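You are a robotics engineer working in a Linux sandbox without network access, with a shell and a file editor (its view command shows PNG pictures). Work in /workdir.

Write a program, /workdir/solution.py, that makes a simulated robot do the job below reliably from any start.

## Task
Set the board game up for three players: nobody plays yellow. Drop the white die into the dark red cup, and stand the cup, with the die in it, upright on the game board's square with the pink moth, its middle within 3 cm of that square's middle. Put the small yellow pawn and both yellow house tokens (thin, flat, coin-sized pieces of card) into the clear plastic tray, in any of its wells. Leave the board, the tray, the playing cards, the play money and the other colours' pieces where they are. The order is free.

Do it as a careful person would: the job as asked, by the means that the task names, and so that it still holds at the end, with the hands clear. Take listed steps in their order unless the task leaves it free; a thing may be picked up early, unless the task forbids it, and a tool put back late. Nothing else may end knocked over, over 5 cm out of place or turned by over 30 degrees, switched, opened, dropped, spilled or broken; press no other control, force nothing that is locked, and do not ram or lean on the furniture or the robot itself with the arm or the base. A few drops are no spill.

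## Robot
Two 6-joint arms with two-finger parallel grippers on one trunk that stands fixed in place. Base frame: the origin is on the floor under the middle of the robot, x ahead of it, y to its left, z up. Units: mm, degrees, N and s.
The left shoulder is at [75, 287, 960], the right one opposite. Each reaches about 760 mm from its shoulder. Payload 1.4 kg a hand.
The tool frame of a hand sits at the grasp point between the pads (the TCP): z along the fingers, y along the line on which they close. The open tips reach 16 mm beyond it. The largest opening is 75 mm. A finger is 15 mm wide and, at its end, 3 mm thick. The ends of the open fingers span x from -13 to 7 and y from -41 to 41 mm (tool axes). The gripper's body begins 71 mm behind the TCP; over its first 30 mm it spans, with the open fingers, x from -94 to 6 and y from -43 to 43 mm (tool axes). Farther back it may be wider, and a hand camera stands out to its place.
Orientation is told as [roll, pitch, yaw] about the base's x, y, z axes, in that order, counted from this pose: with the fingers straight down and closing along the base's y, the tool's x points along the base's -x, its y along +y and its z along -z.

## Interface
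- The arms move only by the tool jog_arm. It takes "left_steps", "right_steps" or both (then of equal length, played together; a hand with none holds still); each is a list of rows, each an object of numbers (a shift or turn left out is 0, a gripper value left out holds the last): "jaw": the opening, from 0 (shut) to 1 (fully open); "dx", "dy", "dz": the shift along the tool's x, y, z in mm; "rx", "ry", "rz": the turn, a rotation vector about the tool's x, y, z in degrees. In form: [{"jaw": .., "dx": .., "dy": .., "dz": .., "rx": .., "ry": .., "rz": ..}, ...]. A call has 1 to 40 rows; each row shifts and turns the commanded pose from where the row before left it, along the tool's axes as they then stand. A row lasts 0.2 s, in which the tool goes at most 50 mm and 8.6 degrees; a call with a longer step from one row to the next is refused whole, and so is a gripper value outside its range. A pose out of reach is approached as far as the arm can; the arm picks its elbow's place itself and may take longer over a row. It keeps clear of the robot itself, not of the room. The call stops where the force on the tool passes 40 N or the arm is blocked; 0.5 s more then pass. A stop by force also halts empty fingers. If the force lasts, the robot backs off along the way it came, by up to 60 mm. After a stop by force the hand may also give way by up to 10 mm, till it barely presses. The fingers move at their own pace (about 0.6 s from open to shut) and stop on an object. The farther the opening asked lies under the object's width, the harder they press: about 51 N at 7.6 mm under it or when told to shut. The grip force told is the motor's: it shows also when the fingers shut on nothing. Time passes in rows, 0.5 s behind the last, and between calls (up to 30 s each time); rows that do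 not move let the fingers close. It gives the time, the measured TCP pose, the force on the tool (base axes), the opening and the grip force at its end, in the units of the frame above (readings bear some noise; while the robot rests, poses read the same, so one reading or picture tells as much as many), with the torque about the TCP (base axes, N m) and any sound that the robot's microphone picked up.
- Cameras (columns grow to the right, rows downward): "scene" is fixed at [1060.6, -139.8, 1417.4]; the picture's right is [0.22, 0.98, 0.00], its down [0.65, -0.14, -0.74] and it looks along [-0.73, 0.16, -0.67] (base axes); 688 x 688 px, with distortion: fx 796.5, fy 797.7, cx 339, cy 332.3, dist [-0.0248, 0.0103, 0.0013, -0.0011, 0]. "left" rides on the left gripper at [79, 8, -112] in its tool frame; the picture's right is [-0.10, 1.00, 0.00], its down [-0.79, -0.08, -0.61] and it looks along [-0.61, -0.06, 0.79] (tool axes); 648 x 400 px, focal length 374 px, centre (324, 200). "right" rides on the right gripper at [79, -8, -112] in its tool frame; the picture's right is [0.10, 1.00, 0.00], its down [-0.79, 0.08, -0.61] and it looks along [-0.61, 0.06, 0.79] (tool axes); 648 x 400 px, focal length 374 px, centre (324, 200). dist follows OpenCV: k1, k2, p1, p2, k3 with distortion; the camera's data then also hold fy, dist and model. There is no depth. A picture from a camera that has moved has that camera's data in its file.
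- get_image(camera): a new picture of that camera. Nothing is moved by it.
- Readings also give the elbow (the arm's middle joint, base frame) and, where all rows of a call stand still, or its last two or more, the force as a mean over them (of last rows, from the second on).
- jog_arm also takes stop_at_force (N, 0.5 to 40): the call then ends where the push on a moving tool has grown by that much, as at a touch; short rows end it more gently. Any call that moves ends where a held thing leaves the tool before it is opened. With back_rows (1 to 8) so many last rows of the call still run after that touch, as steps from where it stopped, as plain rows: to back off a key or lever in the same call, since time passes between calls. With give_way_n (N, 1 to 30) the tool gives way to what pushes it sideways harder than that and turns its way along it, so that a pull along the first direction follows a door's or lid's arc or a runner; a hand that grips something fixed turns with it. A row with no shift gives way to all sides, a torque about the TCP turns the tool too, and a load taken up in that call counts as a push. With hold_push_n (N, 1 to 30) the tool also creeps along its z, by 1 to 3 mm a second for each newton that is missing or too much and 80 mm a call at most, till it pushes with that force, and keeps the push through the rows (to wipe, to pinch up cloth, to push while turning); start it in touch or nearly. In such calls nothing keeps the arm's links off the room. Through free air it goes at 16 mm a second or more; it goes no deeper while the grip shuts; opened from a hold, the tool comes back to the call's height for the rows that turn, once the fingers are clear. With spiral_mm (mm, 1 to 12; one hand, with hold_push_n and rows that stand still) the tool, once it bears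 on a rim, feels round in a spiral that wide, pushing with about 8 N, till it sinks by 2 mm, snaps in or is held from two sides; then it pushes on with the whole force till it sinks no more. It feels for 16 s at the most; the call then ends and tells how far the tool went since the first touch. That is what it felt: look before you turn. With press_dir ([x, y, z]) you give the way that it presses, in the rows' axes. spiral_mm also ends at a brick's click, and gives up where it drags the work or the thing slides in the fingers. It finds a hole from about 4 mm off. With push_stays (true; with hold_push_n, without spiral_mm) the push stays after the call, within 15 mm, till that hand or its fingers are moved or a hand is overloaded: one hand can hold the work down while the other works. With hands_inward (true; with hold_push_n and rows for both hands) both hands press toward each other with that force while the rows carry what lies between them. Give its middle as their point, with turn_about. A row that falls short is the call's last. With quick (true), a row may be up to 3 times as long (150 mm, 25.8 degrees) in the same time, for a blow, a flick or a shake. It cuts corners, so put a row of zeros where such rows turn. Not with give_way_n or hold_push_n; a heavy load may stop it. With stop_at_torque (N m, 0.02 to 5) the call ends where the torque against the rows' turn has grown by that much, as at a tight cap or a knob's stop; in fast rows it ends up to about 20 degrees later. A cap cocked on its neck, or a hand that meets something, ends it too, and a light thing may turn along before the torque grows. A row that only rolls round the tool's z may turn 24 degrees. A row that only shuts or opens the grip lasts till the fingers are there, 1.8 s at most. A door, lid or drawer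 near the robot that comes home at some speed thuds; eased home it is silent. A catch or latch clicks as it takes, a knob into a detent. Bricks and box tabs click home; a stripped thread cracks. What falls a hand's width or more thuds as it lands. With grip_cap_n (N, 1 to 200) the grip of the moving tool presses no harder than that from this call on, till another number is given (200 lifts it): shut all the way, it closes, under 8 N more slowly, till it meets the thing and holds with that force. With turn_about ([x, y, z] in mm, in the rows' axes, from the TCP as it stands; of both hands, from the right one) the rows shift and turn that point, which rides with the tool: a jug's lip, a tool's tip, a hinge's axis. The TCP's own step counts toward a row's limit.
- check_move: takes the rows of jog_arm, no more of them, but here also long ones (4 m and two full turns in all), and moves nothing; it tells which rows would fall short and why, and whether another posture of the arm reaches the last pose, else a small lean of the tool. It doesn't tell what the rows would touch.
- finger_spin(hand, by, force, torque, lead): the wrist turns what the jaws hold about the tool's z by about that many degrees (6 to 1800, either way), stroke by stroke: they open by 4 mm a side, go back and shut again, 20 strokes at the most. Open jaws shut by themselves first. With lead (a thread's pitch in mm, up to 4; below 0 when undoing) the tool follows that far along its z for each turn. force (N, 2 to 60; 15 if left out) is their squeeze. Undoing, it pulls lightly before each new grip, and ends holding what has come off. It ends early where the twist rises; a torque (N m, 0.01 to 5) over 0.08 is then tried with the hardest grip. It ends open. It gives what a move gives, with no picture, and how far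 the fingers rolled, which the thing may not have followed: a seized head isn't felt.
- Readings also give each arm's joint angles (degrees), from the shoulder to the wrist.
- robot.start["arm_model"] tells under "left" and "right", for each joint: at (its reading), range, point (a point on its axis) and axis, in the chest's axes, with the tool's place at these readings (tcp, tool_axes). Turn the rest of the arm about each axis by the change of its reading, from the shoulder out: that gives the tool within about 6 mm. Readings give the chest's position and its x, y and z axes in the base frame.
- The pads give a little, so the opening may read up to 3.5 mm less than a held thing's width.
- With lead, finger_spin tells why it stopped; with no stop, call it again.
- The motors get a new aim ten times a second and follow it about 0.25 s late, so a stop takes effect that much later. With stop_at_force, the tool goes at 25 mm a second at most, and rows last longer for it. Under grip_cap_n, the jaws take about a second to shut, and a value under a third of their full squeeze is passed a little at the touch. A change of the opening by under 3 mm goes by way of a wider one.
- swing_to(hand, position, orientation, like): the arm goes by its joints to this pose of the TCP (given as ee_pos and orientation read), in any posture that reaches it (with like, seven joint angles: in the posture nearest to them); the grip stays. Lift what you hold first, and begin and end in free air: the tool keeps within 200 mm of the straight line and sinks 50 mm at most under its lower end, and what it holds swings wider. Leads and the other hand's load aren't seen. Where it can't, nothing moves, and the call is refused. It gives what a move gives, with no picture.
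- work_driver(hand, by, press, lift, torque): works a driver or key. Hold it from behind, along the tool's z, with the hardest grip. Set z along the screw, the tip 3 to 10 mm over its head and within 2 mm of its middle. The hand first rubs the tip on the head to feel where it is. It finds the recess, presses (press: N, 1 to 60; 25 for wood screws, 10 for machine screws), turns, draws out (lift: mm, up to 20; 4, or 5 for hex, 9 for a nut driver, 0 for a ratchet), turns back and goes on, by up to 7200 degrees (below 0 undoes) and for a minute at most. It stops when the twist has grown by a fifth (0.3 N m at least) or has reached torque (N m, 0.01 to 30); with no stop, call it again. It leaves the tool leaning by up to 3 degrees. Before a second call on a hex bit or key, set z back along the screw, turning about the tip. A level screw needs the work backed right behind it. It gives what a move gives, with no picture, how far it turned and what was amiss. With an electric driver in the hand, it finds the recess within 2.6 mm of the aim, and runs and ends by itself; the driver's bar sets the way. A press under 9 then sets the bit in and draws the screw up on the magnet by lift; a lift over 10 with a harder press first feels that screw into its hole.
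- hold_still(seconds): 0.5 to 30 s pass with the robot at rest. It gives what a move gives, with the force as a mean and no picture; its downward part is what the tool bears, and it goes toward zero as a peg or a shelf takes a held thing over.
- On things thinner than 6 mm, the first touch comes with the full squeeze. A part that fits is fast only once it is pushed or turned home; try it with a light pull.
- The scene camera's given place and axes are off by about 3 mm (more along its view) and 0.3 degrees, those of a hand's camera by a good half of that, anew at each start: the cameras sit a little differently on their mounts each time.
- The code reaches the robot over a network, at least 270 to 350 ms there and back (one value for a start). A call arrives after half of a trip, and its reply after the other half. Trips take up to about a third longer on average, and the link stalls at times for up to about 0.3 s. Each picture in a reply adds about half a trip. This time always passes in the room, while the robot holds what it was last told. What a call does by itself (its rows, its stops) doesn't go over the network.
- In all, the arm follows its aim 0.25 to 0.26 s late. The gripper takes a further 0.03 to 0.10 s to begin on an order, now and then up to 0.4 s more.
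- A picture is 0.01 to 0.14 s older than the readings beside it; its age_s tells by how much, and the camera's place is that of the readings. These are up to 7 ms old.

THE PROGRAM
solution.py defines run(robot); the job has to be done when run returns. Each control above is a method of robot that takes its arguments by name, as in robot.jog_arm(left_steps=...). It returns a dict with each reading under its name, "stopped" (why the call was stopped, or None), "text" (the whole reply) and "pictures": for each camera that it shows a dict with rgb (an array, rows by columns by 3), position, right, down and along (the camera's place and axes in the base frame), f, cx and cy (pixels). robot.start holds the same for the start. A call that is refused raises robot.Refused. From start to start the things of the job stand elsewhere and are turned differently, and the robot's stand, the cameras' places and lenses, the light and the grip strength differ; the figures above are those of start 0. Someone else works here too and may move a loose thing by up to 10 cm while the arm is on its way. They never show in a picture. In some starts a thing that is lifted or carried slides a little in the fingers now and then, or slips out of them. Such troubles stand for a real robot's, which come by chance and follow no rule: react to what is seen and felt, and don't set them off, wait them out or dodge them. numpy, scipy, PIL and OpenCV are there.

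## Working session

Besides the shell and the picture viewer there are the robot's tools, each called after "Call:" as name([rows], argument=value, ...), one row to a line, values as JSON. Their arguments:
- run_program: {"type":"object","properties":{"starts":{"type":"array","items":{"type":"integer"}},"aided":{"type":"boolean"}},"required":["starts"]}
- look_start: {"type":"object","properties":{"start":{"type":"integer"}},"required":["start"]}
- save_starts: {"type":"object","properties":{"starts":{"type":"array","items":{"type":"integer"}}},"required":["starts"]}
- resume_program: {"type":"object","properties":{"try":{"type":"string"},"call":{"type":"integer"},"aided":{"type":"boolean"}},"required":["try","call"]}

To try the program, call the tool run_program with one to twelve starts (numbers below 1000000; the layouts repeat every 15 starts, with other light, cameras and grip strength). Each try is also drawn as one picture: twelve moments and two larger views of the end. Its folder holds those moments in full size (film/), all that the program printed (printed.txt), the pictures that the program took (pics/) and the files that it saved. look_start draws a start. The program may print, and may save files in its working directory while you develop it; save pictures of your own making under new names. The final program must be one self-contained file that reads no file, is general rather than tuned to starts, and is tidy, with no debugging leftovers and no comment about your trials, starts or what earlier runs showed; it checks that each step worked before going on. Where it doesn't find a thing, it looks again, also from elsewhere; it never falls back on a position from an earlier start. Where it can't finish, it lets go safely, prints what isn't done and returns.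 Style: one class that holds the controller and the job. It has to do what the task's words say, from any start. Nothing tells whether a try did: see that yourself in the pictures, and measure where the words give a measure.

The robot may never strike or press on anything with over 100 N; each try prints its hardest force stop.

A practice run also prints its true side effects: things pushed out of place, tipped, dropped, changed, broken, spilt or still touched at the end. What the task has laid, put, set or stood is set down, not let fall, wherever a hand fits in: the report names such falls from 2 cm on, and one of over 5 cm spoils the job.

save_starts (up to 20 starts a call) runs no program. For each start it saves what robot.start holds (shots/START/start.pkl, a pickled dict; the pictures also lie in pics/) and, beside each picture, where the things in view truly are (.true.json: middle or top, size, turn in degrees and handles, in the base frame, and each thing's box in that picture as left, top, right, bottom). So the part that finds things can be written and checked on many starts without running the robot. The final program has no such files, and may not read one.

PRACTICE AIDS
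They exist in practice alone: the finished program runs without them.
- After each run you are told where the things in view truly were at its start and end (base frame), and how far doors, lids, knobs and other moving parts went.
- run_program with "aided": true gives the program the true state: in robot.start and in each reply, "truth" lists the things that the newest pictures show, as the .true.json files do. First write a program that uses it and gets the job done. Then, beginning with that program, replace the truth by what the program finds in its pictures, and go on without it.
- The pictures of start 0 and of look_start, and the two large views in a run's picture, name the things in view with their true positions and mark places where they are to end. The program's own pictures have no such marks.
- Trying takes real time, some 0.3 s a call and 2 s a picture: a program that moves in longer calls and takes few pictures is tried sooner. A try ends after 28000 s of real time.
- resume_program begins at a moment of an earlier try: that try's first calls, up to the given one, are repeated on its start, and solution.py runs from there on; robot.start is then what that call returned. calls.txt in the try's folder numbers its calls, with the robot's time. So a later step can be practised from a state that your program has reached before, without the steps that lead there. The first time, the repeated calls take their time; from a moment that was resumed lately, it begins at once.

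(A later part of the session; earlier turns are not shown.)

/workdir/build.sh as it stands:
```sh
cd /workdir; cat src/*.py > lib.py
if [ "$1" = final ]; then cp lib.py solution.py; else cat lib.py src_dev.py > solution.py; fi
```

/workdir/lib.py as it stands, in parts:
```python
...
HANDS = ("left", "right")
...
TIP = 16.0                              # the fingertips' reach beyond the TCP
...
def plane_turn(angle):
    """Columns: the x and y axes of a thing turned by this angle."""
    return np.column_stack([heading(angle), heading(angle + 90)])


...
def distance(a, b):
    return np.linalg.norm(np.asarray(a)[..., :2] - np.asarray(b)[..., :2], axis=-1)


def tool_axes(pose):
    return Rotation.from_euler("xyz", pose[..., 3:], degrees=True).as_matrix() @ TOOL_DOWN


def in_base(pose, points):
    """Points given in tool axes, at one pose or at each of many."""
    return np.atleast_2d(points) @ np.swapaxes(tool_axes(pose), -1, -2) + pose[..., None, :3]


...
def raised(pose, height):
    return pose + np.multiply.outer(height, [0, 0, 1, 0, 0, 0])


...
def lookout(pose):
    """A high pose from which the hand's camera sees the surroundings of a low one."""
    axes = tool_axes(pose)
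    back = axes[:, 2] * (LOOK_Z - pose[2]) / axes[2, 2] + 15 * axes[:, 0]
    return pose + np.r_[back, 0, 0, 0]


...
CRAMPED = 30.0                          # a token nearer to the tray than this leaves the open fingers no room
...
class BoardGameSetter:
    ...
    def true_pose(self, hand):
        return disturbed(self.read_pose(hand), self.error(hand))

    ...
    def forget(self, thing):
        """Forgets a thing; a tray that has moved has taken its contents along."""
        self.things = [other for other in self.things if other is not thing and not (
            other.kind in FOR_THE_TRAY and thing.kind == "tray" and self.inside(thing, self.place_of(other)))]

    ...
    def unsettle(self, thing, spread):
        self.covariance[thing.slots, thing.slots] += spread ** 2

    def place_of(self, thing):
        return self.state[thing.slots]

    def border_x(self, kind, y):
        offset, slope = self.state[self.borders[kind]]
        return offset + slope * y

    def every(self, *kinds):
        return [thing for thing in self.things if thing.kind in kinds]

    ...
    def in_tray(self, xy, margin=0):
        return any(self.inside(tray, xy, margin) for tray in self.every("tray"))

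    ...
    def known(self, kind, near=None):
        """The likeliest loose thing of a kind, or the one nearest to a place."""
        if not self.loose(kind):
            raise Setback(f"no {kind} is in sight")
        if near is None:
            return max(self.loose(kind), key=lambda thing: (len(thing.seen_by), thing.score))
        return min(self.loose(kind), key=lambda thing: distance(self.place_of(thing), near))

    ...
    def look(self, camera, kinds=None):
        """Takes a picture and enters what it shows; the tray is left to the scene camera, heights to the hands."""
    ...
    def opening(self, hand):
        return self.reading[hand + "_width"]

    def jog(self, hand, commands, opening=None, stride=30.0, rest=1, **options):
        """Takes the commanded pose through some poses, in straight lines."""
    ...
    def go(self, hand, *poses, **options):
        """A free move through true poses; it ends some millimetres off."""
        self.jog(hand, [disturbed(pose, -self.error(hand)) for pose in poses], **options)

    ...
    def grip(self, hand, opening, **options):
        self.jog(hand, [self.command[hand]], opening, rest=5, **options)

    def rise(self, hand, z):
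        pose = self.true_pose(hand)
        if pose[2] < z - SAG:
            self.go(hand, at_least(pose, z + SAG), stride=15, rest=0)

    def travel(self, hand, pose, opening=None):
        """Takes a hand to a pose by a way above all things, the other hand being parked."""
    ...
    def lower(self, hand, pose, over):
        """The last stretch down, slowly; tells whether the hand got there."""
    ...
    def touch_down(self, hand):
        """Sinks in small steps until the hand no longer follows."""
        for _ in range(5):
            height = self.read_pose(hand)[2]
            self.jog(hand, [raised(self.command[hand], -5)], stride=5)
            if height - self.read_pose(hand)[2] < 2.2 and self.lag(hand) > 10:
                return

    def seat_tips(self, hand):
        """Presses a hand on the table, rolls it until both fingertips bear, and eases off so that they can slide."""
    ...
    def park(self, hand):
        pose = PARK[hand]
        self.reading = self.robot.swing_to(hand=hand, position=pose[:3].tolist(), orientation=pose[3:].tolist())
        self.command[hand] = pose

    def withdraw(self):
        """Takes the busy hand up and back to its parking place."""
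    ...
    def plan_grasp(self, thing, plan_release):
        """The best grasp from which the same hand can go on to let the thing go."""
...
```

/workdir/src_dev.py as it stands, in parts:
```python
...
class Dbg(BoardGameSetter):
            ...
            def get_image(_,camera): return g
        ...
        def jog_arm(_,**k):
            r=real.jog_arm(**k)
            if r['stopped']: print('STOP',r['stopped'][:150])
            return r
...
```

```bash
cd /workdir; ls runs/*/exp.txt; cat exp6.py; for f in $(ls runs/*/exp.txt | tail -8); do echo "--- $f"; cut -c1-190 $f | head -20; done
```

```text
runs/022_start102/exp.txt
runs/022_start104/exp.txt
runs/023_start100/exp.txt
runs/023_start102/exp.txt
runs/023_start103/exp.txt
runs/023_start104/exp.txt
runs/025_start103/exp.txt
runs/025_start104/exp.txt
runs/026_start28/exp.txt
runs/026_start29/exp.txt

import json
class X(BoardGameSetter):
    def tok(s,near,cam=None):
        r=s.robot.get_image(camera=cam) if cam else s.reading
        T=r.get('truth'); T=T['things'] if isinstance(T,dict) else T or []
        T=[t for t in T if t['name']=='yellow house token']
        if not T: return np.array([0,0,0,0.])
        t=min(T,key=lambda t:distance(t['centre'],near)); return np.array(list(t['centre'])+[t['tilt']])
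def run(robot):
    s=X(robot); h='left'; out=open('exp.txt','w')
    for k in HANDS: s.park(k)
    s.look('scene',['cup','moth','tray','token','pawn'])
    home=[s.place_of(t)+[8,0] for t in sorted(s.loose('token'),key=lambda t:-s.place_of(t)[1])]
    for n in range(18):
        line=''
        try:
            if not s.every('token') or n==9 or n and not s.loose('token'):
                s.withdraw(); s.look('scene',['token'])
            toks=[t for t in s.every('token') if not s.is_stowed(t)]
            if not toks: break
            t=sorted(toks,key=lambda t:s.place_of(t)[1])[-1 if n<9 else 0]
            hand,pose=s.plan_grasp(t,lambda *a:None)
            if n==0 or s.busy!=hand or distance(pose,s.true_pose(hand))>60:
                s.travel(hand,lookout(pose),38); s.look(hand,['token']); t=s.known('token',s.place_of(t)); hand,pose=s.plan_grasp(t,lambda *a:None)
            h=hand
            s.go(h,raised(pose,29),opening=38,stride=15); s.look(h,['token']); t=s.known('token',s.place_of(t)); _,pose=s.plan_grasp(t,lambda *a:None)
            if t.kind!='token' or t.last_look!=s.looks: out.write('unseen\n'); s.forget(t); continue
            cap=(22,12)[n%2]; xy=s.place_of(t).copy(); dx=[3,-8,4,5,-11,6,2,-13,5,4,-10,7,3,-6,5,6,-12,4][n]
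            pose=pose+np.r_[dx*heading(pose[5]),0,0,0,0]
            s.lower(h,pose,13); s.touch_down(h); at=s.true_pose(h); s.seat_tips(h); s.jog(h,[pressing(h,s.command[h],-22)],stride=8)
            p=s.true_pose(h); off=(in_base(p,(0,0,TIP))[0,:2]-xy)@plane_turn(p[5])
            s.look(h,['token']); p=s.true_pose(h); off2=(in_base(p,(0,0,TIP))[0,:2]-s.place_of(t))@plane_turn(p[5])
            line=f'cap {cap} yaw {pose[5]:.0f} dx {dx} off {off[0]:.1f} seen {int(t.last_look==s.looks)} {off2[0]:.1f},{off2[1]:.1f}:'
            a=s.tok(xy); s.jog(h,[s.command[h]],15,rest=3,grip_cap_n=cap); w=s.opening(h); b=s.tok(xy)
            line+=f' w {w:.1f} '+'(%d,%d,%d/%d)'%(*((b-a)[:2]@plane_turn(p[5])).round(),(b-a)[2],b[3])
            if w>17.8:
                s.go(h,raised(at,15),stride=8); line+=f' up {s.opening(h):.1f}'
                at[:2]+=np.clip(home[n>=9]-xy,-15,15); s.lower(h,raised(at,3),8)
            s.jog(h,[s.command[h]],38,rest=2)
            s.go(h,raised(at,34),stride=8,opening=38); s.unsettle(t,25)
            if distance(s.tok(xy),xy)>30: line+=' NOW '+str(s.tok(xy,'scene'))
        except Setback as e:
            line+=' '+str(e)[:90]; s.withdraw()
        out.write(line+'\n'); out.flush()
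--- runs/023_start100/exp.txt
{"n": 0, "relax": 20, "close": 15, "cap": 15, "roll": 0.2, "dx": -0.0, "yaw": 0.0, "pitch": 0.0, "edge": 78, "t0": [457.0, 400.0, 740.0, 0], "F0": 13.3, "F1": 5.0, "off": [-0.1, -0.6], "dt":
{"n": 1, "relax": 20, "close": 15, "cap": 25, "roll": 0.1, "dx": 0.0, "yaw": 0.0, "pitch": 0.0, "edge": 83, "t0": [461.0, 399.0, 740.0, 0], "F0": 12.3, "F1": 4.9, "off": [5.3, 0.3], "dt": 3.
{"n": 2, "relax": 12, "close": 15, "cap": 20, "roll": 0.1, "dx": -0.0, "yaw": 0.0, "pitch": 0.0, "edge": 82, "t0": [461.0, 401.0, 740.0, 0], "F0": 11.9, "F1": 8.9, "off": [-1.3, -0.3], "dt":
{"n": 3, "relax": 26, "close": 15, "cap": 15, "roll": 0.2, "dx": 0.0, "yaw": 0.0, "pitch": 0.0, "edge": 77, "t0": [456.0, 408.0, 740.0, 0], "F0": 10.3, "F1": 0.3, "off": [1.9, -1.0], "dt": 3
{"n": 4, "relax": 20, "close": 15, "cap": 15, "roll": 0.1, "dx": 0.0, "yaw": 0.0, "pitch": 0.0, "edge": 69, "t0": [448.0, 424.0, 740.0, 0], "F0": 10.9, "F1": 4.7, "off": [0.4, -0.1], "dt": 3
{"n": 5, "relax": 20, "close": 15, "cap": 25, "roll": 0.2, "dx": -0.0, "yaw": 0.0, "pitch": 0.0, "edge": 69, "t0": [448.0, 424.0, 740.0, 0], "F0": 11.7, "F1": 4.5, "off": [-0.9, 0.2], "dt": 
{"n": 6, "relax": 12, "close": 15, "cap": 20, "roll": 0.3, "dx": -0.0, "yaw": -60.0, "pitch": 0.0, "edge": 32, "t0": [410.0, 147.0, 740.0, 0], "F0": 13.8, "F1": 9.0, "off": [2.2, -1.5], "dt"
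"unseen"
{"n": 8, "relax": 20, "close": 15, "cap": 15, "roll": 0.1, "dx": 0.0, "yaw": 0.0, "pitch": 0.0, "edge": 71, "t0": [449.0, 426.0, 740.0, 0], "F0": 11.5, "F1": 5.5, "off": [-0.7, 0.3], "dt": 3
{"n": 9, "relax": 20, "close": 15, "cap": 25, "roll": 0.1, "dx": 0.0, "yaw": 0.0, "pitch": 0.0, "edge": 69, "t0": [447.0, 427.0, 740.0, 0], "F0": 12.3, "F1": 4.8, "off": [1.7, 1.1], "dt": 3.
{"n": 10, "relax": 12, "close": 15, "cap": 20, "roll": 0.1, "dx": -0.0, "yaw": 0.0, "pitch": 0.0, "edge": 72, "t0": [450.0, 428.0, 740.0, 0], "F0": 12.0, "F1": 6.6, "off": [3.2, 0.6], "dt": 
{"n": 11, "relax": 26, "close": 15, "cap": 15, "roll": 0.2, "dx": -0.0, "yaw": 0.0, "pitch": 0.0, "edge": 71, "t0": [449.0, 429.0, 740.0, 0], "F0": 11.7, "F1": 2.2, "off": [0.1, -0.6], "dt":
--- runs/023_start102/exp.txt
{"n": 0, "relax": 20, "close": 15, "cap": 15, "roll": -0.0, "dx": 0.0, "yaw": 0.0, "pitch": 0.0, "edge": 13, "t0": [390.0, 294.0, 740.0, 0], "F0": 18.5, "F1": 8.1, "off": [-0.1, -0.2], "dt":
{"n": 1, "relax": 20, "close": 15, "cap": 25, "roll": 0.2, "dx": 0.0, "yaw": 0.0, "pitch": 0.0, "edge": 18, "t0": [395.0, 293.0, 740.0, 0], "F0": 16.6, "F1": 6.7, "off": [2.7, -0.3], "dt": 3
{"n": 2, "relax": 12, "close": 15, "cap": 20, "roll": 0.1, "dx": -0.0, "yaw": 0.0, "pitch": 0.0, "edge": 22, "t0": [398.0, 295.0, 740.0, 0], "F0": 16.8, "F1": 10.0, "off": [1.9, -0.6], "dt":
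{"n": 3, "relax": 26, "close": 15, "cap": 15, "roll": 0.1, "dx": 0.0, "yaw": 0.0, "pitch": 0.0, "edge": 25, "t0": [402.0, 294.0, 740.0, 0], "F0": 15.7, "F1": 3.3, "off": [5.0, 0.2], "dt": 3.
{"n": 4, "relax": 20, "close": 15, "cap": 15, "roll": 0.1, "dx": 0.0, "yaw": 0.0, "pitch": 0.0, "edge": 26, "t0": [402.0, 294.0, 740.0, 0], "F0": 17.5, "F1": 7.5, "off": [-0.6, 0.6], "dt": 3
{"n": 5, "relax": 20, "close": 15, "cap": 25, "roll": 0.1, "dx": 0.0, "yaw": 0.0, "pitch": 0.0, "edge": 28, "t0": [405.0, 295.0, 740.0, 0], "F0": 15.7, "F1": 5.5, "off": [1.7, -0.6], "dt": 3
{"n": 6, "relax": 12, "close": 15, "cap": 20, "roll": -0.1, "dx": -0.0, "yaw": 0.0, "pitch": 0.0, "edge": 11, "t0": [388.0, 150.0, 740.0, 0], "F0": 15.5, "F1": 10.6, "off": [2.8, -0.5], "dt"
{"n": 7, "relax": 26, "close": 15, "cap": 15, "roll": -0.1, "dx": 0.0, "yaw": 0.0, "pitch": 0.0, "edge": 15, "t0": [392.0, 147.0, 740.0, 0], "F0": 14.2, "F1": 3.2, "off": [1.5, 0.3], "dt": 3
{"n": 8, "relax": 20, "close": 15, "cap": 15, "roll": -0.2, "dx": 0.0, "yaw": 0.0, "pitch": 0.0, "edge": 15, "t0": [392.0, 145.0, 740.0, 0], "F0": 14.7, "F1": 6.5, "off": [-0.4, 0.0], "dt": 
{"n": 9, "relax": 20, "close": 15, "cap": 25, "roll": -0.2, "dx": -0.0, "yaw": 0.0, "pitch": 0.0, "edge": 18, "t0": [395.0, 143.0, 740.0, 0], "F0": 14.8, "F1": 5.8, "off": [4.2, -2.4], "dt":
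{"n": 10, "relax": 12, "close": 15, "cap": 20, "roll": -0.2, "dx": -0.0, "yaw": 0.0, "pitch": 0.0, "edge": 21, "t0": [397.0, 139.0, 740.0, 0], "F0": 13.3, "F1": 8.2, "off": [3.1, -1.8], "dt"
{"n": 11, "relax": 26, "close": 15, "cap": 15, "roll": -0.2, "dx": 0.0, "yaw": 0.0, "pitch": 0.0, "edge": 25, "t0": [401.0, 135.0, 740.0, 0], "F0": 13.9, "F1": 3.3, "off": [4.2, -0.9], "dt":
--- runs/023_start103/exp.txt
{"n": 0, "relax": 20, "close": 15, "cap": 15, "roll": 0.1, "dx": 0.0, "yaw": 0.0, "pitch": 0.0, "edge": 121, "t0": [450.0, 314.0, 740.0, 0], "F0": 14.0, "F1": 6.0, "off": [-0.3, 0.9], "dt": 
{"n": 1, "relax": 20, "close": 15, "cap": 25, "roll": 0.0, "dx": -0.0, "yaw": 0.0, "pitch": 0.0, "edge": 125, "t0": [453.0, 318.0, 740.0, 0], "F0": 13.0, "F1": 6.1, "off": [1.1, -0.2], "dt":
{"n": 2, "relax": 12, "close": 15, "cap": 20, "roll": 0.1, "dx": -0.0, "yaw": 0.0, "pitch": 0.0, "edge": 127, "t0": [455.0, 320.0, 740.0, 0], "F0": 12.6, "F1": 9.0, "off": [-1.0, -0.2], "dt"
{"n": 3, "relax": 26, "close": 15, "cap": 15, "roll": 0.0, "dx": 0.0, "yaw": 0.0, "pitch": 0.0, "edge": 128, "t0": [456.0, 321.0, 740.0, 0], "F0": 13.4, "F1": 3.0, "off": [3.8, 0.2], "dt": 3
{"n": 4, "relax": 20, "close": 15, "cap": 15, "roll": 0.0, "dx": 0.0, "yaw": 0.0, "pitch": 0.0, "edge": 127, "t0": [456.0, 323.0, 740.0, 0], "F0": 13.4, "F1": 5.5, "off": [1.2, -1.5], "dt": 
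{"n": 5, "relax": 20, "close": 15, "cap": 25, "roll": 0.0, "dx": 0.0, "yaw": 0.0, "pitch": 0.0, "edge": 128, "t0": [456.0, 324.0, 740.0, 0], "F0": 12.3, "F1": 4.8, "off": [-0.0, -0.6], "dt":
{"n": 6, "relax": 12, "close": 15, "cap": 20, "roll": -0.1, "dx": 0.0, "yaw": 0.0, "pitch": 0.0, "edge": 74, "t0": [403.0, 298.0, 740.0, 0], "F0": 18.1, "F1": 10.9, "off": [-0.3, 0.8], "dt":
{"n": 7, "relax": 26, "close": 15, "cap": 15, "roll": 0.0, "dx": -0.0, "yaw": 0.0, "pitch": 0.0, "edge": 80, "t0": [409.0, 299.0, 740.0, 0], "F0": 15.6, "F1": 2.6, "off": [2.1, -0.2], "dt": 
{"n": 8, "relax": 20, "close": 15, "cap": 15, "roll": 0.0, "dx": -0.0, "yaw": 0.0, "pitch": 0.0, "edge": 82, "t0": [411.0, 301.0, 740.0, 0], "F0": 16.7, "F1": 7.6, "off": [1.3, 1.0], "dt": 3
{"n": 9, "relax": 20, "close": 15, "cap": 25, "roll": 0.1, "dx": -0.0, "yaw": 0.0, "pitch": 0.0, "edge": 73, "t0": [401.0, 316.0, 740.0, 0], "F0": 18.4, "F1": 7.2, "off": [-0.4, 0.4], "dt": 
{"n": 10, "relax": 12, "close": 15, "cap": 20, "roll": 0.0, "dx": -0.0, "yaw": 0.0, "pitch": 0.0, "edge": 77, "t0": [405.0, 318.0, 740.0, 0], "F0": 16.9, "F1": 10.9, "off": [5.1, -1.0], "dt"
{"n": 11, "relax": 26, "close": 15, "cap": 15, "roll": 0.2, "dx": -0.0, "yaw": 0.0, "pitch": 0.0, "edge": 78, "t0": [407.0, 318.0, 740.0, 0], "F0": 16.1, "F1": 4.0, "off": [2.0, -0.2], "dt":
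--- runs/023_start104/exp.txt
{"n": 0, "relax": 20, "close": 15, "cap": 15, "roll": -0.0, "dx": 0.0, "yaw": 0.0, "pitch": 0.0, "edge": 76, "t0": [404.0, 315.0, 740.0, 0], "F0": 14.4, "F1": 4.7, "off": [2.1, 0.7], "dt": 3
{"n": 1, "relax": 20, "close": 15, "cap": 25, "roll": -0.0, "dx": 0.0, "yaw": 0.0, "pitch": 0.0, "edge": 79, "t0": [408.0, 315.0, 740.0, 0], "F0": 15.9, "F1": 6.1, "off": [1.4, 0.0], "dt": 3
{"n": 2, "relax": 12, "close": 15, "cap": 20, "roll": -0.0, "dx": 0.0, "yaw": 0.0, "pitch": 0.0, "edge": 84, "t0": [412.0, 316.0, 740.0, 0], "F0": 16.5, "F1": 11.1, "off": [2.9, 0.7], "dt": 
{"n": 3, "relax": 26, "close": 15, "cap": 15, "roll": 0.2, "dx": -0.0, "yaw": 0.0, "pitch": 0.0, "edge": 84, "t0": [412.0, 317.0, 740.0, 0], "F0": 14.3, "F1": 2.3, "off": [0.1, 0.2], "dt": 3
{"n": 4, "relax": 20, "close": 15, "cap": 15, "roll": 0.1, "dx": -0.0, "yaw": 0.0, "pitch": 0.0, "edge": 77, "t0": [405.0, 322.0, 740.0, 0], "F0": 16.4, "F1": 6.3, "off": [0.4, -0.2], "dt": 
{"n": 5, "relax": 20, "close": 15, "cap": 25, "roll": 0.1, "dx": -0.0, "yaw": 0.0, "pitch": 0.0, "edge": 73, "t0": [401.0, 320.0, 740.0, 0], "F0": 17.1, "F1": 6.0, "off": [0.7, 0.6], "dt": 3
{"n": 6, "relax": 12, "close": 15, "cap": 20, "roll": -0.0, "dx": 0.0, "yaw": -15.0, "pitch": 0.0, "edge": 74, "t0": [402.0, 242.0, 740.0, 0], "F0": 15.5, "F1": 10.1, "off": [2.2, -0.3], "dt
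{"n": 7, "relax": 26, "close": 15, "cap": 15, "roll": 0.1, "dx": 0.0, "yaw": -15.0, "pitch": 0.0, "edge": 75, "t0": [403.0, 242.0, 740.0, 0], "F0": 16.8, "F1": 4.8, "off": [0.0, 0.1], "dt": 
{"n": 8, "relax": 20, "close": 15, "cap": 15, "roll": 0.1, "dx": 0.0, "yaw": -15.0, "pitch": 0.0, "edge": 75, "t0": [403.0, 242.0, 740.0, 0], "F0": 15.4, "F1": 5.6, "off": [5.0, 0.2], "dt": 
{"n": 9, "relax": 20, "close": 15, "cap": 25, "roll": 0.2, "dx": 0.0, "yaw": -15.0, "pitch": 0.0, "edge": 67, "t0": [394.0, 251.0, 740.0, 0], "F0": 14.1, "F1": 4.8, "off": [0.3, 0.1], "dt": 
{"n": 10, "relax": 12, "close": 15, "cap": 20, "roll": 0.1, "dx": -0.0, "yaw": -15.0, "pitch": 0.0, "edge": 71, "t0": [398.0, 250.0, 740.0, 0], "F0": 12.6, "F1": 7.1, "off": [3.4, 0.3], "dt"
{"n": 11, "relax": 26, "close": 15, "cap": 15, "roll": 0.2, "dx": -0.0, "yaw": -15.0, "pitch": 0.0, "edge": 76, "t0": [403.0, 250.0, 740.0, 0], "F0": 14.8, "F1": 2.9, "off": [2.3, 0.1], "dt"
--- runs/025_start103/exp.txt
cap 9 yaw 0: -0.4:20.0(-1,4,1/1) -0.7:20.4 -1.7:15.4(-1,-5,1/1) -2.2:14.3
cap 15 yaw 0: 0.6:19.7 1.9:19.7 2.4:19.4(0,5,1/6) 2.8:15.5 3.0:16.4(0,3,1/0)
cap 25 yaw 0: -0.3:19.6(-1,4,1/1) -0.7:19.2 -1.0:19.3 -2.0:15.4(-1,-3,1/0) -2.1:15.3
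cap 9 yaw 0: 0.4:19.4 1.9:19.6(0,3,1/0) 2.1:14.5 2.1:15.0
cap 15 yaw 0: -0.5:19.5(-1,4,1/0) -0.6:19.4 -1.0:19.2 -1.5:19.5 -2.0:15.0(0,-2,2/8) -2.6:15.0
cap 25 yaw 0: 0.8:19.2 a move ended early: stopped in row 4 (left hand): the held thing left the tool; the comman
cap 9 yaw 0: -0.9:19.7(-1,5,1/0) a move ended early: stopped in row 4 (left hand): the held thing left the tool; the comman
cap 15 yaw 15: 0.5:19.5 1.1:19.1 a move ended early: stopped in row 4 (left hand): the held thing left the tool; the comman
cap 25 yaw 15: -1.1:19.4(-2,6,1/0) -0.8:19.0 -1.9:16.3(0,-3,1/1) -2.2:16.0
cap 9 yaw 15: 0.5:19.7 1.5:19.4 2.7:17.1(-1,4,1/2) 2.5:16.4 3.8:14.6
cap 15 yaw 15: -0.8:19.8(-2,5,1/1) -0.9:19.5 -1.9:16.4(0,0,3/14) -2.3:20.0(0,-3,1/0) -2.5:17.3(1,-4,1/0) -2.5:14.7
cap 25 yaw 15: 0.6:19.4 1.4:19.3 1.9:15.8(-1,4,1/1) 2.9:14.7(1,-3,0/0)
--- runs/025_start104/exp.txt
cap 9 yaw 0: -0.8:19.4 -2.3:15.2(-1,-3,2/11) -3.2:14.0
cap 15 yaw 0: 0.2:19.5(-1,-3,1/0) 1.1:19.7 a move ended early: stopped in row 4 (left hand): the held thing left the tool; the comman
cap 25 yaw 0: -0.9:19.4 -1.9:14.5(-1,-3,1/2) -3.1:14.4(0,-6,0/2)
cap 9 yaw 0: 0.2:19.7(0,-4,1/0) 1.2:19.7 a move ended early: stopped in row 4 (left hand): the held thing left the tool; the comman
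cap 15 yaw 0: -1.3:19.3 -2.2:15.4(0,-3,4/21) -3.0:17.1(0,-4,1/0) -4.8:18.9 -5.7:15.6
cap 25 yaw 0: 0.3:19.4 1.3:19.2 2.1:19.3 2.6:14.7(0,3,1/0) 1.8:15.9(0,-3,-1/0)
cap 9 yaw -15: -0.8:19.6(1,2,2/1) -2.0:16.9(-2,-5,1/1) -3.1:15.8(-1,-5,1/0)
cap 15 yaw -15: 0.4:19.5 1.6:19.5 2.5:19.3 2.9:15.1(1,3,1/0) 3.0:15.7
cap 25 yaw -15: -0.3:19.4 -1.1:19.3 -2.1:15.2(-1,-4,1/1) -2.7:15.0(1,3,1/0)
cap 9 yaw -15: 0.3:19.5 1.3:19.7 1.6:19.6 a move ended early: stopped in row 3 (left hand): the held thing left the tool; the comman
cap 15 yaw 0: -1.0:19.5 -1.9:19.4 -2.6:15.8(0,-4,1/1) -3.4:14.5
cap 25 yaw 0: 0.4:19.3 1.4:19.1 1.8:19.4 2.5:15.5(-1,4,1/0) 2.9:14.7
--- runs/026_start28/exp.txt
cap 22 yaw 0 dx 3 off 4.1 seen 1 4.2,0.9: w 17.9 (-16,2,0/0) up 17.4
cap 12 yaw 0 dx -8 off -7.6 seen 1 -7.0,-2.2: w 15.8 (-6,0,0/0)
cap 22 yaw 15 dx 4 off 5.4 seen 1 5.3,-1.4: w 15.4 (-8,2,0/0)
cap 12 yaw 45 dx 5 off 3.9 seen 1 4.3,-1.1: w 15.0 (-12,1,0/0)
cap 22 yaw 60 dx -11 off -12.7 seen 1 -12.1,-0.3: w 15.3 (3,3,0/0)
cap 12 yaw 45 dx 6 off 6.1 seen 1 6.5,-0.7: w 15.8 (-25,-6,0/0)
cap 22 yaw 15 dx 2 off 1.4 seen 1 1.3,1.1: w 19.3 (0,2,0/0) up 19.3
cap 12 yaw 15 dx -13 off -14.0 seen 1 -13.9,-2.1: w 15.5 (15,-5,0/0)
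cap 22 yaw 15 dx 5 off 6.1 seen 1 6.0,0.9: w 15.1 (-9,1,0/0)
cap 12 yaw 0 dx 4 off 0.6 seen 1 0.6,0.2: w 18.9 (5,2,3/16) a move ended early: stopped in row 5 (left hand): the held thing left the tool; the comman
cap 22 yaw 0 dx -10 off -9.4 seen 1 -9.1,-0.4: w 19.3 (0,1,0/0) up 19.3
cap 12 yaw 30 dx 7 off 10.9 seen 1 11.2,-5.4: w 15.6 (-1,-2,0/0)
cap 22 yaw 30 dx 3 off 5.7 seen 1 6.3,-3.0: w 15.7 (-24,0,0/0)
cap 12 yaw 15 dx -6 off -7.7 seen 1 -7.4,0.4: w 19.4 (2,1,1/1) up 19.4
cap 22 yaw 15 dx 5 off 3.9 seen 1 3.8,-1.4: w 19.3 (0,1,1/0) up 19.3
cap 12 yaw 45 dx 6 off 5.8 seen 1 6.5,-3.0: w 19.6 (-1,-2,0/3) up 19.6
cap 22 yaw 45 dx -12 off -14.0 seen 1 -13.3,0.8: w 16.6 (3,3,0/0)
cap 12 yaw 30 dx 4 off 3.7 seen 1 4.1,1.5: w 19.3 (0,4,1/0) up 19.3
--- runs/026_start29/exp.txt
cap 22 yaw 0 dx 3 off 2.3 seen 1 2.5,-0.7: w 19.6 (-1,1,1/0) up 19.6
cap 12 yaw 0 dx -8 off -8.0 seen 1 -7.2,0.5: w 19.6 (0,2,1/0) up 19.6
cap 22 yaw 0 dx 4 off 8.3 seen 1 7.8,-0.4: w 19.5 (0,2,1/0) up 19.5
cap 12 yaw 0 dx 5 off 4.5 seen 1 4.4,1.0: w 19.3 (0,3,1/0) up 19.3
cap 22 yaw 0 dx -11 off -10.2 seen 1 -9.8,0.4: w 14.0 (13,5,0/0)
cap 12 yaw 0 dx 6 off 5.6 seen 1 5.5,-0.9: w 15.3 (0,3,3/13)
cap 22 yaw 0 dx 2 off 1.0 seen 1 1.6,2.3: w 19.5 (0,4,1/0) up 19.5
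cap 12 yaw 0 dx -13 off -12.6 seen 1 -12.7,1.9: w 15.4 (3,5,0/0)
cap 22 yaw 0 dx 5 off 8.0 seen 1 8.0,-0.0: w 19.1 (0,2,0/0) up 19.1
cap 12 yaw 15 dx 4 off 5.2 seen 1 5.6,0.0: w 19.4 (1,4,1/1) up 19.4
cap 22 yaw 15 dx -10 off -11.0 seen 1 -10.1,-0.0: w 15.3 (5,2,0/0)
cap 12 yaw 15 dx 7 off 9.3 seen 1 9.8,-0.7: w 15.2 (-6,3,0/0)
cap 22 yaw 15 dx 3 off 5.4 seen 1 5.9,-1.7: w 19.5 (-1,1,1/0) up 19.5
cap 12 yaw 15 dx -6 off -5.8 seen 1 -4.8,1.1: w 19.5 (1,4,1/2) up 19.5
cap 22 yaw 15 dx 5 off 7.1 seen 1 7.7,0.3: w 19.4 (1,2,1/0) up 19.4
cap 12 yaw 15 dx 6 off 5.4 seen 1 5.5,-1.4: w 19.5 (1,2,1/0) up 19.5
cap 22 yaw 15 dx -12 off -11.0 seen 1 -10.3,-0.0: w 18.6 (4,3,0/0) up 14.9
cap 12 yaw 15 dx 4 off 4.0 seen 1 3.8,0.6: w 19.9 (0,4,1/0) up 19.9
```

```bash
cd /workdir; cat > solution.py <<'E'
import numpy as np
def tok(r):
    T=r.get('truth'); T=T['things'] if isinstance(T,dict) else T or []
    return [(t['centre'],t.get('tilt')) for t in T if t['name']=='yellow house token']
def run(robot):
    print(robot.start['left_ee_pos'],robot.start['left_orientation'],robot.start['left_wrist_force'],robot.start['left_wrist_torque'])
    print(tok(robot.get_image(camera='left')))
    r=robot.jog_arm(left_steps=[{'jaw':0.2}]+[{}]*5,grip_cap_n=18)
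    print(r['left_width'],r['left_grasp_force'],r['text'][:600])
    print(tok(robot.get_image(camera='left')))
    print(tok(robot.get_image(camera='scene')))
E
```

```text
(no output)
```

Call:
resume_program(try="034_start12", call=40, aided=true)

```text
start 12: the program ran to its end; ended at 86 s after 4 calls; force stops 0; side effects: yellow token is still touched; yellow house token was let fall 3 cm into its place; picture: runs/035_start12/film.png
truly, at the start (base frame, mm): die middle [447.0, -50.0, 746.0], turned -154.0 degrees; dice cup middle [433.0, -162.0, 778.0], turned 83.0 degrees; pink moth square top [545.0, -219.0, 741.0], turned -90.0 degrees; yellow pawn middle [425.0, 53.0, 745.0], turned -90.0 degrees; clear game tray middle [570.0, 60.0, 753.0], turned 0.0 degrees; yellow house token middle [388.0, 150.0, 740.0], turned 129.0 degrees; yellow house token middle [390.0, 294.0, 740.0], turned -71.0 degrees; yellow-backed golden moth card middle [450.0, -247.0, 744.0]; yellow-backed silver whale card middle [453.0, -247.0, 746.0]; yellow-backed night moth card middle [449.0, -247.0, 743.0]; yellow-backed white egret card middle [453.0, -247.0, 745.0]; yellow-backed sand crab card middle [447.0, -249.0, 742.0]; yellow-backed purple crab card middle [443.0, -249.0, 740.0]; yellow-backed red crane card middle [452.0, -248.0, 745.0]; yellow-backed turtle card middle [445.0, -251.0, 741.0]; yellow-backed speckled hen card middle [451.0, -250.0, 744.0]
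truly, at the end (base frame, mm): die middle [447.0, -50.0, 746.0], turned -154.0 degrees; dice cup middle [433.0, -162.0, 778.0], turned 83.0 degrees; pink moth square top [545.0, -219.0, 741.0], turned -90.0 degrees; yellow pawn middle [425.0, 53.0, 745.0], turned -90.0 degrees; clear game tray middle [570.0, 60.0, 753.0], turned 0.0 degrees; yellow house token middle [497.0, 134.0, 744.0], turned 46.0 degrees; yellow house token middle [410.0, 297.0, 749.0], turned 68.0 degrees; blue-backed golden carp card middle [454.0, -352.0, 746.0]; blue-backed blue whale card middle [452.0, -343.0, 741.0]; blue-backed squid card middle [450.0, -357.0, 741.0]; yellow-backed purple crab card middle [443.0, -249.0, 740.0]; yellow-backed turtle card middle [445.0, -251.0, 741.0]; blue-backed golden pheasant card middle [457.0, -353.0, 745.0]; blue-backed green snail card middle [455.0, -342.0, 742.0]; blue-backed green carp card middle [457.0, -348.0, 745.0]; blue-backed yellow fish card middle [453.0, -359.0, 742.0]
[389.8, 294.8, 754.9] [2.9, 0.5, -3.7] [3.1, -0.5, 5.5] [0.07, -0.06, 0.06]
[([497.0, 134.0, 744.0], 180), ([390.0, 294.0, 740.0], 0)]
15.6 1.0 clock: 85.2
left_ee_pos: [389.5, 296.0, 754.9]
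left_orientation: [2.9, 0.5, -3.8]
left_wrist_force: [-2.3, -0.4, 4.9]
left_mean force: [-0.43, -0.03, 5.01]
left_wrist_torque: [0.07, -0.07, 0.04]
left_width: 15.6
left_grasp_force: 1.0
left_joint angles: [2.4, 39.6, 0.0, 106.3, 34.7, 92.9, -1.4]
left_elbow: [247.3, 292.7, 1163.5]
right_ee_pos: [195.4, -321.0, 1000.0]
right_orientation: [-0.4, -0.2, -44.9]
right_wrist_force: [0.9, 0.2, 0.1]
right_mean force: [0.74, 0.01, 0.21]
right_wrist_torque: [-0.05, 0.01, 0.02]
right_width: 75.0
right_grasp_force: 0.0
right_joint angles: [-16.9, -21.1, 0.0, 
[([497.0, 134.0, 744.0], 180), ([410.0, 297.0, 749.0], 120)]
[([497.0, 134.0, 744.0], 180), ([410.0, 297.0, 749.0], 120)]
```

```bash
cd /workdir; ls runs/035_start12/pics; python - <<'E'
import cv2,glob,numpy as np
fs=sorted(glob.glob('runs/035_start12/pics/*left.png'))
print(fs)
ims=[cv2.resize(cv2.imread(f)[110:290,230:420],None,fx=3.4,fy=3.4,interpolation=cv2.INTER_CUBIC) for f in fs[-2:]]
im=np.hstack(ims); im=(255*(im/255.)**.65).astype(np.uint8); cv2.imwrite('v/m.png',im)
E
```

```text
054_left.json
054_left.png
056_left.json
056_left.png
057_scene.json
057_scene.png
['runs/035_start12/pics/054_left.png', 'runs/035_start12/pics/056_left.png']
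```

View /workdir/v/m.png

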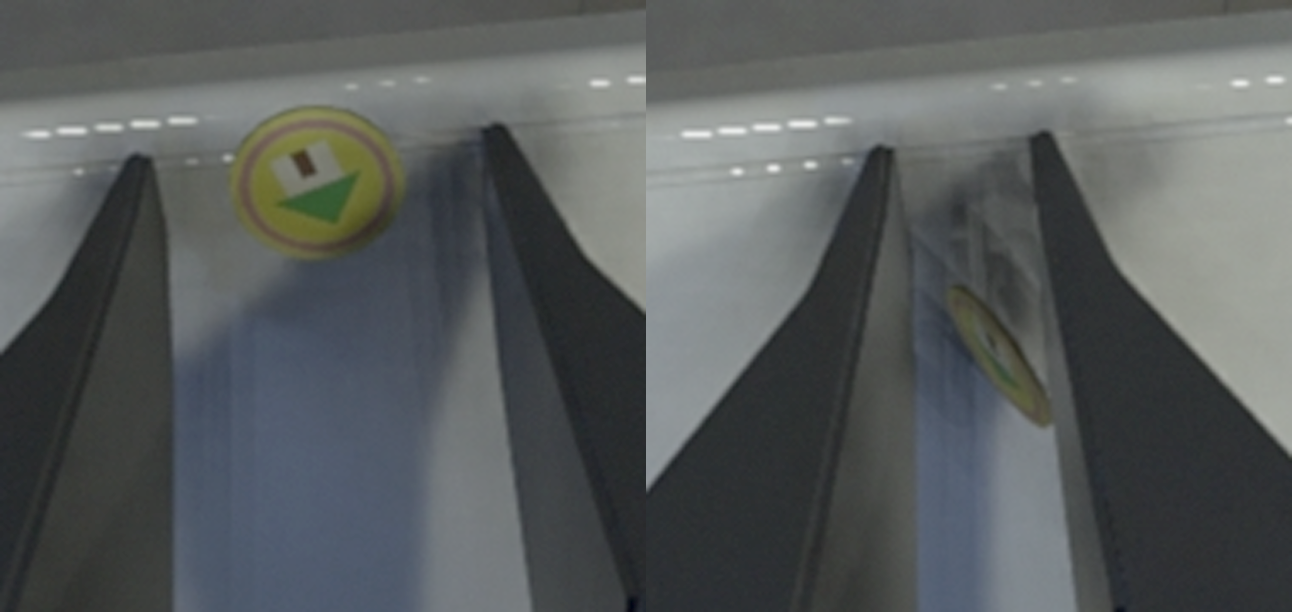

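```bash
cd /workdir; cat > bench.py <<'E'
import numpy as np
def tok(r):
    T=r.get('truth'); T=T['things'] if isinstance(T,dict) else T or []
    return [(t['centre'],t.get('tilt')) for t in T if t['name']=='yellow house token' and t['centre'][1]>200]
def run(robot):
    def J(rows,**k):
        r=robot.jog_arm(left_steps=rows,**k); print(r['left_width'],r['left_grasp_force'],r['left_ee_pos'],r['left_orientation'],r['left_wrist_force'],r['left_wrist_torque'],tok(r)); return r
    BODY
    print(tok(robot.get_image(camera='left')))
E
sed "s/BODY/J([{'jaw':17\/75}]+[{}]*5,grip_cap_n=18)/" bench.py > solution.py
```

```text
(no output)
```

Call:
resume_program(try="034_start12", call=40, aided=true)

```text
start 12: the program ran to its end; ended at 85 s after 2 calls; force stops 0; side effects: yellow token is still touched; yellow house token was let fall 3 cm into its place; picture: runs/036_start12/film.png
truly, at the start (base frame, mm): die middle [447.0, -50.0, 746.0], turned -154.0 degrees; dice cup middle [433.0, -162.0, 778.0], turned 83.0 degrees; pink moth square top [545.0, -219.0, 741.0], turned -90.0 degrees; yellow pawn middle [425.0, 53.0, 745.0], turned -90.0 degrees; clear game tray middle [570.0, 60.0, 753.0], turned 0.0 degrees; yellow house token middle [388.0, 150.0, 740.0], turned 129.0 degrees; yellow house token middle [390.0, 294.0, 740.0], turned -71.0 degrees; yellow-backed golden moth card middle [450.0, -247.0, 744.0]; yellow-backed silver whale card middle [453.0, -247.0, 746.0]; yellow-backed night moth card middle [449.0, -247.0, 743.0]; yellow-backed white egret card middle [453.0, -247.0, 745.0]; yellow-backed sand crab card middle [447.0, -249.0, 742.0]; yellow-backed purple crab card middle [443.0, -249.0, 740.0]; yellow-backed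 red crane card middle [452.0, -248.0, 745.0]; yellow-backed turtle card middle [445.0, -251.0, 741.0]; yellow-backed speckled hen card middle [451.0, -250.0, 744.0]
truly, at the end (base frame, mm): die middle [447.0, -50.0, 746.0], turned -154.0 degrees; dice cup middle [433.0, -162.0, 778.0], turned 83.0 degrees; pink moth square top [545.0, -219.0, 741.0], turned -90.0 degrees; yellow pawn middle [425.0, 53.0, 745.0], turned -90.0 degrees; clear game tray middle [570.0, 60.0, 753.0], turned 0.0 degrees; yellow house token middle [497.0, 134.0, 744.0], turned 46.0 degrees; yellow house token middle [390.0, 295.0, 741.0], turned -75.0 degrees; blue-backed golden carp card middle [454.0, -352.0, 746.0]; blue-backed blue whale card middle [452.0, -343.0, 741.0]; blue-backed squid card middle [450.0, -357.0, 741.0]; yellow-backed purple crab card middle [443.0, -249.0, 740.0]; yellow-backed turtle card middle [445.0, -251.0, 741.0]; blue-backed golden pheasant card middle [457.0, -353.0, 745.0]; blue-backed green snail card middle [455.0, -342.0, 742.0]; blue-backed green carp card middle [457.0, -348.0, 745.0]; blue-backed yellow fish card middle [453.0, -359.0, 742.0]
19.5 14.3 [389.6, 295.5, 755.0] [2.8, 0.5, -3.7] [0.3, 0.7, 4.6] [0.07, -0.07, 0.04] [([390.0, 295.0, 741.0], 0)]
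[([390.0, 295.0, 741.0], 0)]
```

```bash
cd /workdir; sed "s/BODY/J([{'jaw':26\/75}]+[{}]*3,grip_cap_n=18); J([{'jaw':22.5\/75}]+[{}]*3); J([{'jaw':19\/75}]+[{}]*3); J([{'jaw':15\/75}]+[{}]*3)/" bench.py > solution.py
```

```text
(no output)
```

Call:
resume_program(try="034_start12", call=40, aided=true)

```text
start 12: the program ran to its end; ended at 90 s after 5 calls; force stops 0; side effects: yellow token is still touched; yellow house token was let fall 3 cm into its place; picture: runs/037_start12/film.png
truly, at the start (base frame, mm): die middle [447.0, -50.0, 746.0], turned -154.0 degrees; dice cup middle [433.0, -162.0, 778.0], turned 83.0 degrees; pink moth square top [545.0, -219.0, 741.0], turned -90.0 degrees; yellow pawn middle [425.0, 53.0, 745.0], turned -90.0 degrees; clear game tray middle [570.0, 60.0, 753.0], turned 0.0 degrees; yellow house token middle [388.0, 150.0, 740.0], turned 129.0 degrees; yellow house token middle [390.0, 294.0, 740.0], turned -71.0 degrees; yellow-backed golden moth card middle [450.0, -247.0, 744.0]; yellow-backed silver whale card middle [453.0, -247.0, 746.0]; yellow-backed night moth card middle [449.0, -247.0, 743.0]; yellow-backed white egret card middle [453.0, -247.0, 745.0]; yellow-backed sand crab card middle [447.0, -249.0, 742.0]; yellow-backed purple crab card middle [443.0, -249.0, 740.0]; yellow-backed red crane card middle [452.0, -248.0, 745.0]; yellow-backed turtle card middle [445.0, -251.0, 741.0]; yellow-backed speckled hen card middle [451.0, -250.0, 744.0]
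truly, at the end (base frame, mm): die middle [447.0, -50.0, 746.0], turned -154.0 degrees; dice cup middle [433.0, -162.0, 778.0], turned 83.0 degrees; pink moth square top [545.0, -219.0, 741.0], turned -90.0 degrees; yellow pawn middle [425.0, 53.0, 745.0], turned -90.0 degrees; clear game tray middle [570.0, 60.0, 753.0], turned 0.0 degrees; yellow house token middle [497.0, 134.0, 744.0], turned 46.0 degrees; yellow house token middle [390.0, 296.0, 741.0], turned -75.0 degrees; blue-backed golden carp card middle [454.0, -352.0, 746.0]; blue-backed blue whale card middle [452.0, -343.0, 741.0]; blue-backed squid card middle [450.0, -357.0, 741.0]; yellow-backed purple crab card middle [443.0, -249.0, 740.0]; yellow-backed turtle card middle [445.0, -251.0, 741.0]; blue-backed golden pheasant card middle [457.0, -353.0, 745.0]; blue-backed green snail card middle [455.0, -342.0, 742.0]; blue-backed green carp card middle [457.0, -348.0, 745.0]; blue-backed yellow fish card middle [453.0, -359.0, 742.0]
30.1 0.0 [389.7, 294.7, 754.9] [2.6, 0.3, -3.7] [1.0, -0.2, 4.3] [0.02, -0.1, 0.0] [([390.0, 294.0, 740.0], 0)]
26.5 0.0 [389.7, 294.7, 754.9] [2.6, 0.3, -3.7] [0.9, 1.5, 0.6] [-0.1, -0.09, 0.06] [([390.0, 294.0, 740.0], 0)]
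19.8 6.2 [389.6, 296.0, 754.9] [2.7, 0.3, -3.8] [1.1, -0.3, 4.6] [0.08, 0.0, 0.0] [([390.0, 295.0, 741.0], 2)]
19.5 14.9 [389.7, 295.5, 755.1] [2.8, 0.3, -3.9] [1.4, 0.5, 4.2] [0.05, 0.02, 0.01] [([390.0, 296.0, 741.0], 2)]
[([390.0, 296.0, 741.0], 2)]
```

```bash
cd /workdir; cat > exp11.py <<'E'

import json
class X(BoardGameSetter):
    def tok(s,near,cam=None):
        r=s.robot.get_image(camera=cam) if cam else s.reading
        T=r.get('truth'); T=T['things'] if isinstance(T,dict) else T or []
        T=[t for t in T if t['name']=='yellow house token']
        if not T: return np.array([0,0,0,0.])
        t=min(T,key=lambda t:distance(t['centre'],near)); return np.array(list(t['centre'])+[t['tilt']])
N=42
def run(robot):
    s=X(robot); out=open('exp.txt','w')
    rng=np.random.default_rng(int(abs(np.sum(robot.start['left_ee_pos']))*100))
    for k in HANDS: s.park(k)
    kinds=['cup','moth','tray','token','pawn']
    s.look('scene',kinds)
    lost=0; first=True
    for n in range(N):
        rec=dict(n=n)
        try:
            toks=[t for t in s.every('token') if not s.in_tray(s.place_of(t),CRAMPED) and s.place_of(t)[0]<540]
            if not toks:
                s.withdraw(); s.look('scene',kinds); lost+=1; first=True
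                if lost>4: break
                continue
            t=max(toks,key=lambda t:s.place_of(t)[1])
            h,pose=s.plan_grasp(t,lambda *a:None)
            if first or s.busy!=h or distance(pose,s.true_pose(h))>60:
                s.travel(h,lookout(pose),38); s.look(h,['token']); t=s.known('token',s.place_of(t)); h,pose=s.plan_grasp(t,lambda *a:None)
                if first: home=np.array([max(s.place_of(t)[0],s.border_x('edge',s.place_of(t)[1])+60),s.place_of(t)[1]])
                first=False
            s.go(h,raised(pose,29),opening=38,stride=15); s.look(h,['token']); t=s.known('token',s.place_of(t)); _,pose=s.plan_grasp(t,lambda *a:None)
            if t.kind!='token' or t.last_look!=s.looks: s.forget(t); continue
            xy=s.place_of(t).copy(); safe=xy[0]>s.border_x('edge',xy[1])+45
            d=np.array([1.5+rng.uniform(-4,4)*safe,rng.uniform(-3,3)]); var='ABC'[n%3]
            pose=pose+np.r_[plane_turn(pose[5])@d,0,0,0,0]
            s.lower(h,pose,13); s.touch_down(h); at=s.true_pose(h); s.seat_tips(h)
            p=s.true_pose(h); off=(in_base(p,(0,0,TIP))[0,:2]-xy)@plane_turn(p[5])
            rec.update(var=var,off=off.round(1).tolist(),rpy=p[3:].round(1).tolist(),xy=xy.round().tolist(),F=s.reading[h+'_wrist_force'][2],T=round(float(tool_axes(p)[:,0]@s.reading[h+'_wrist_torque']),2))
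            a=s.tok(xy)
            if var=='C': s.jog(h,[s.command[h]],18.5,rest=3,grip_cap_n=18); rec['w0']=s.opening(h)
            s.grip(h,17 if var=='B' else 15,grip_cap_n=18); w=s.opening(h); b=s.tok(xy)
            rec.update(w=w,f=s.reading[h+'_grasp_force'],d=((b-a)[:2]@plane_turn(p[5])).round().tolist(),dz=(b-a)[2],tilt=b[3])
            if w>17.8:
                s.go(h,at,raised(at,15),stride=8); rec['up']=s.opening(h)
                at[:2]+=np.clip(home-xy,-15,15); s.lower(h,raised(at,3),8); rec['down']=s.opening(h)
            s.jog(h,[s.command[h]],38,rest=2)
            s.go(h,raised(at,34),stride=8,opening=38); s.unsettle(t,25)
            rec['end']=(s.tok(xy)-a).tolist()
        except Setback as e:
            rec['err']=str(e)[:70]
            with suppress(Setback): s.rise(s.busy,790)
            for t in s.every('token'): s.unsettle(t,15)
        out.write(json.dumps(rec)+'\n'); out.flush()
E
sh build.sh; cat lib.py exp11.py > solution.py
```

```text
(no output)
```

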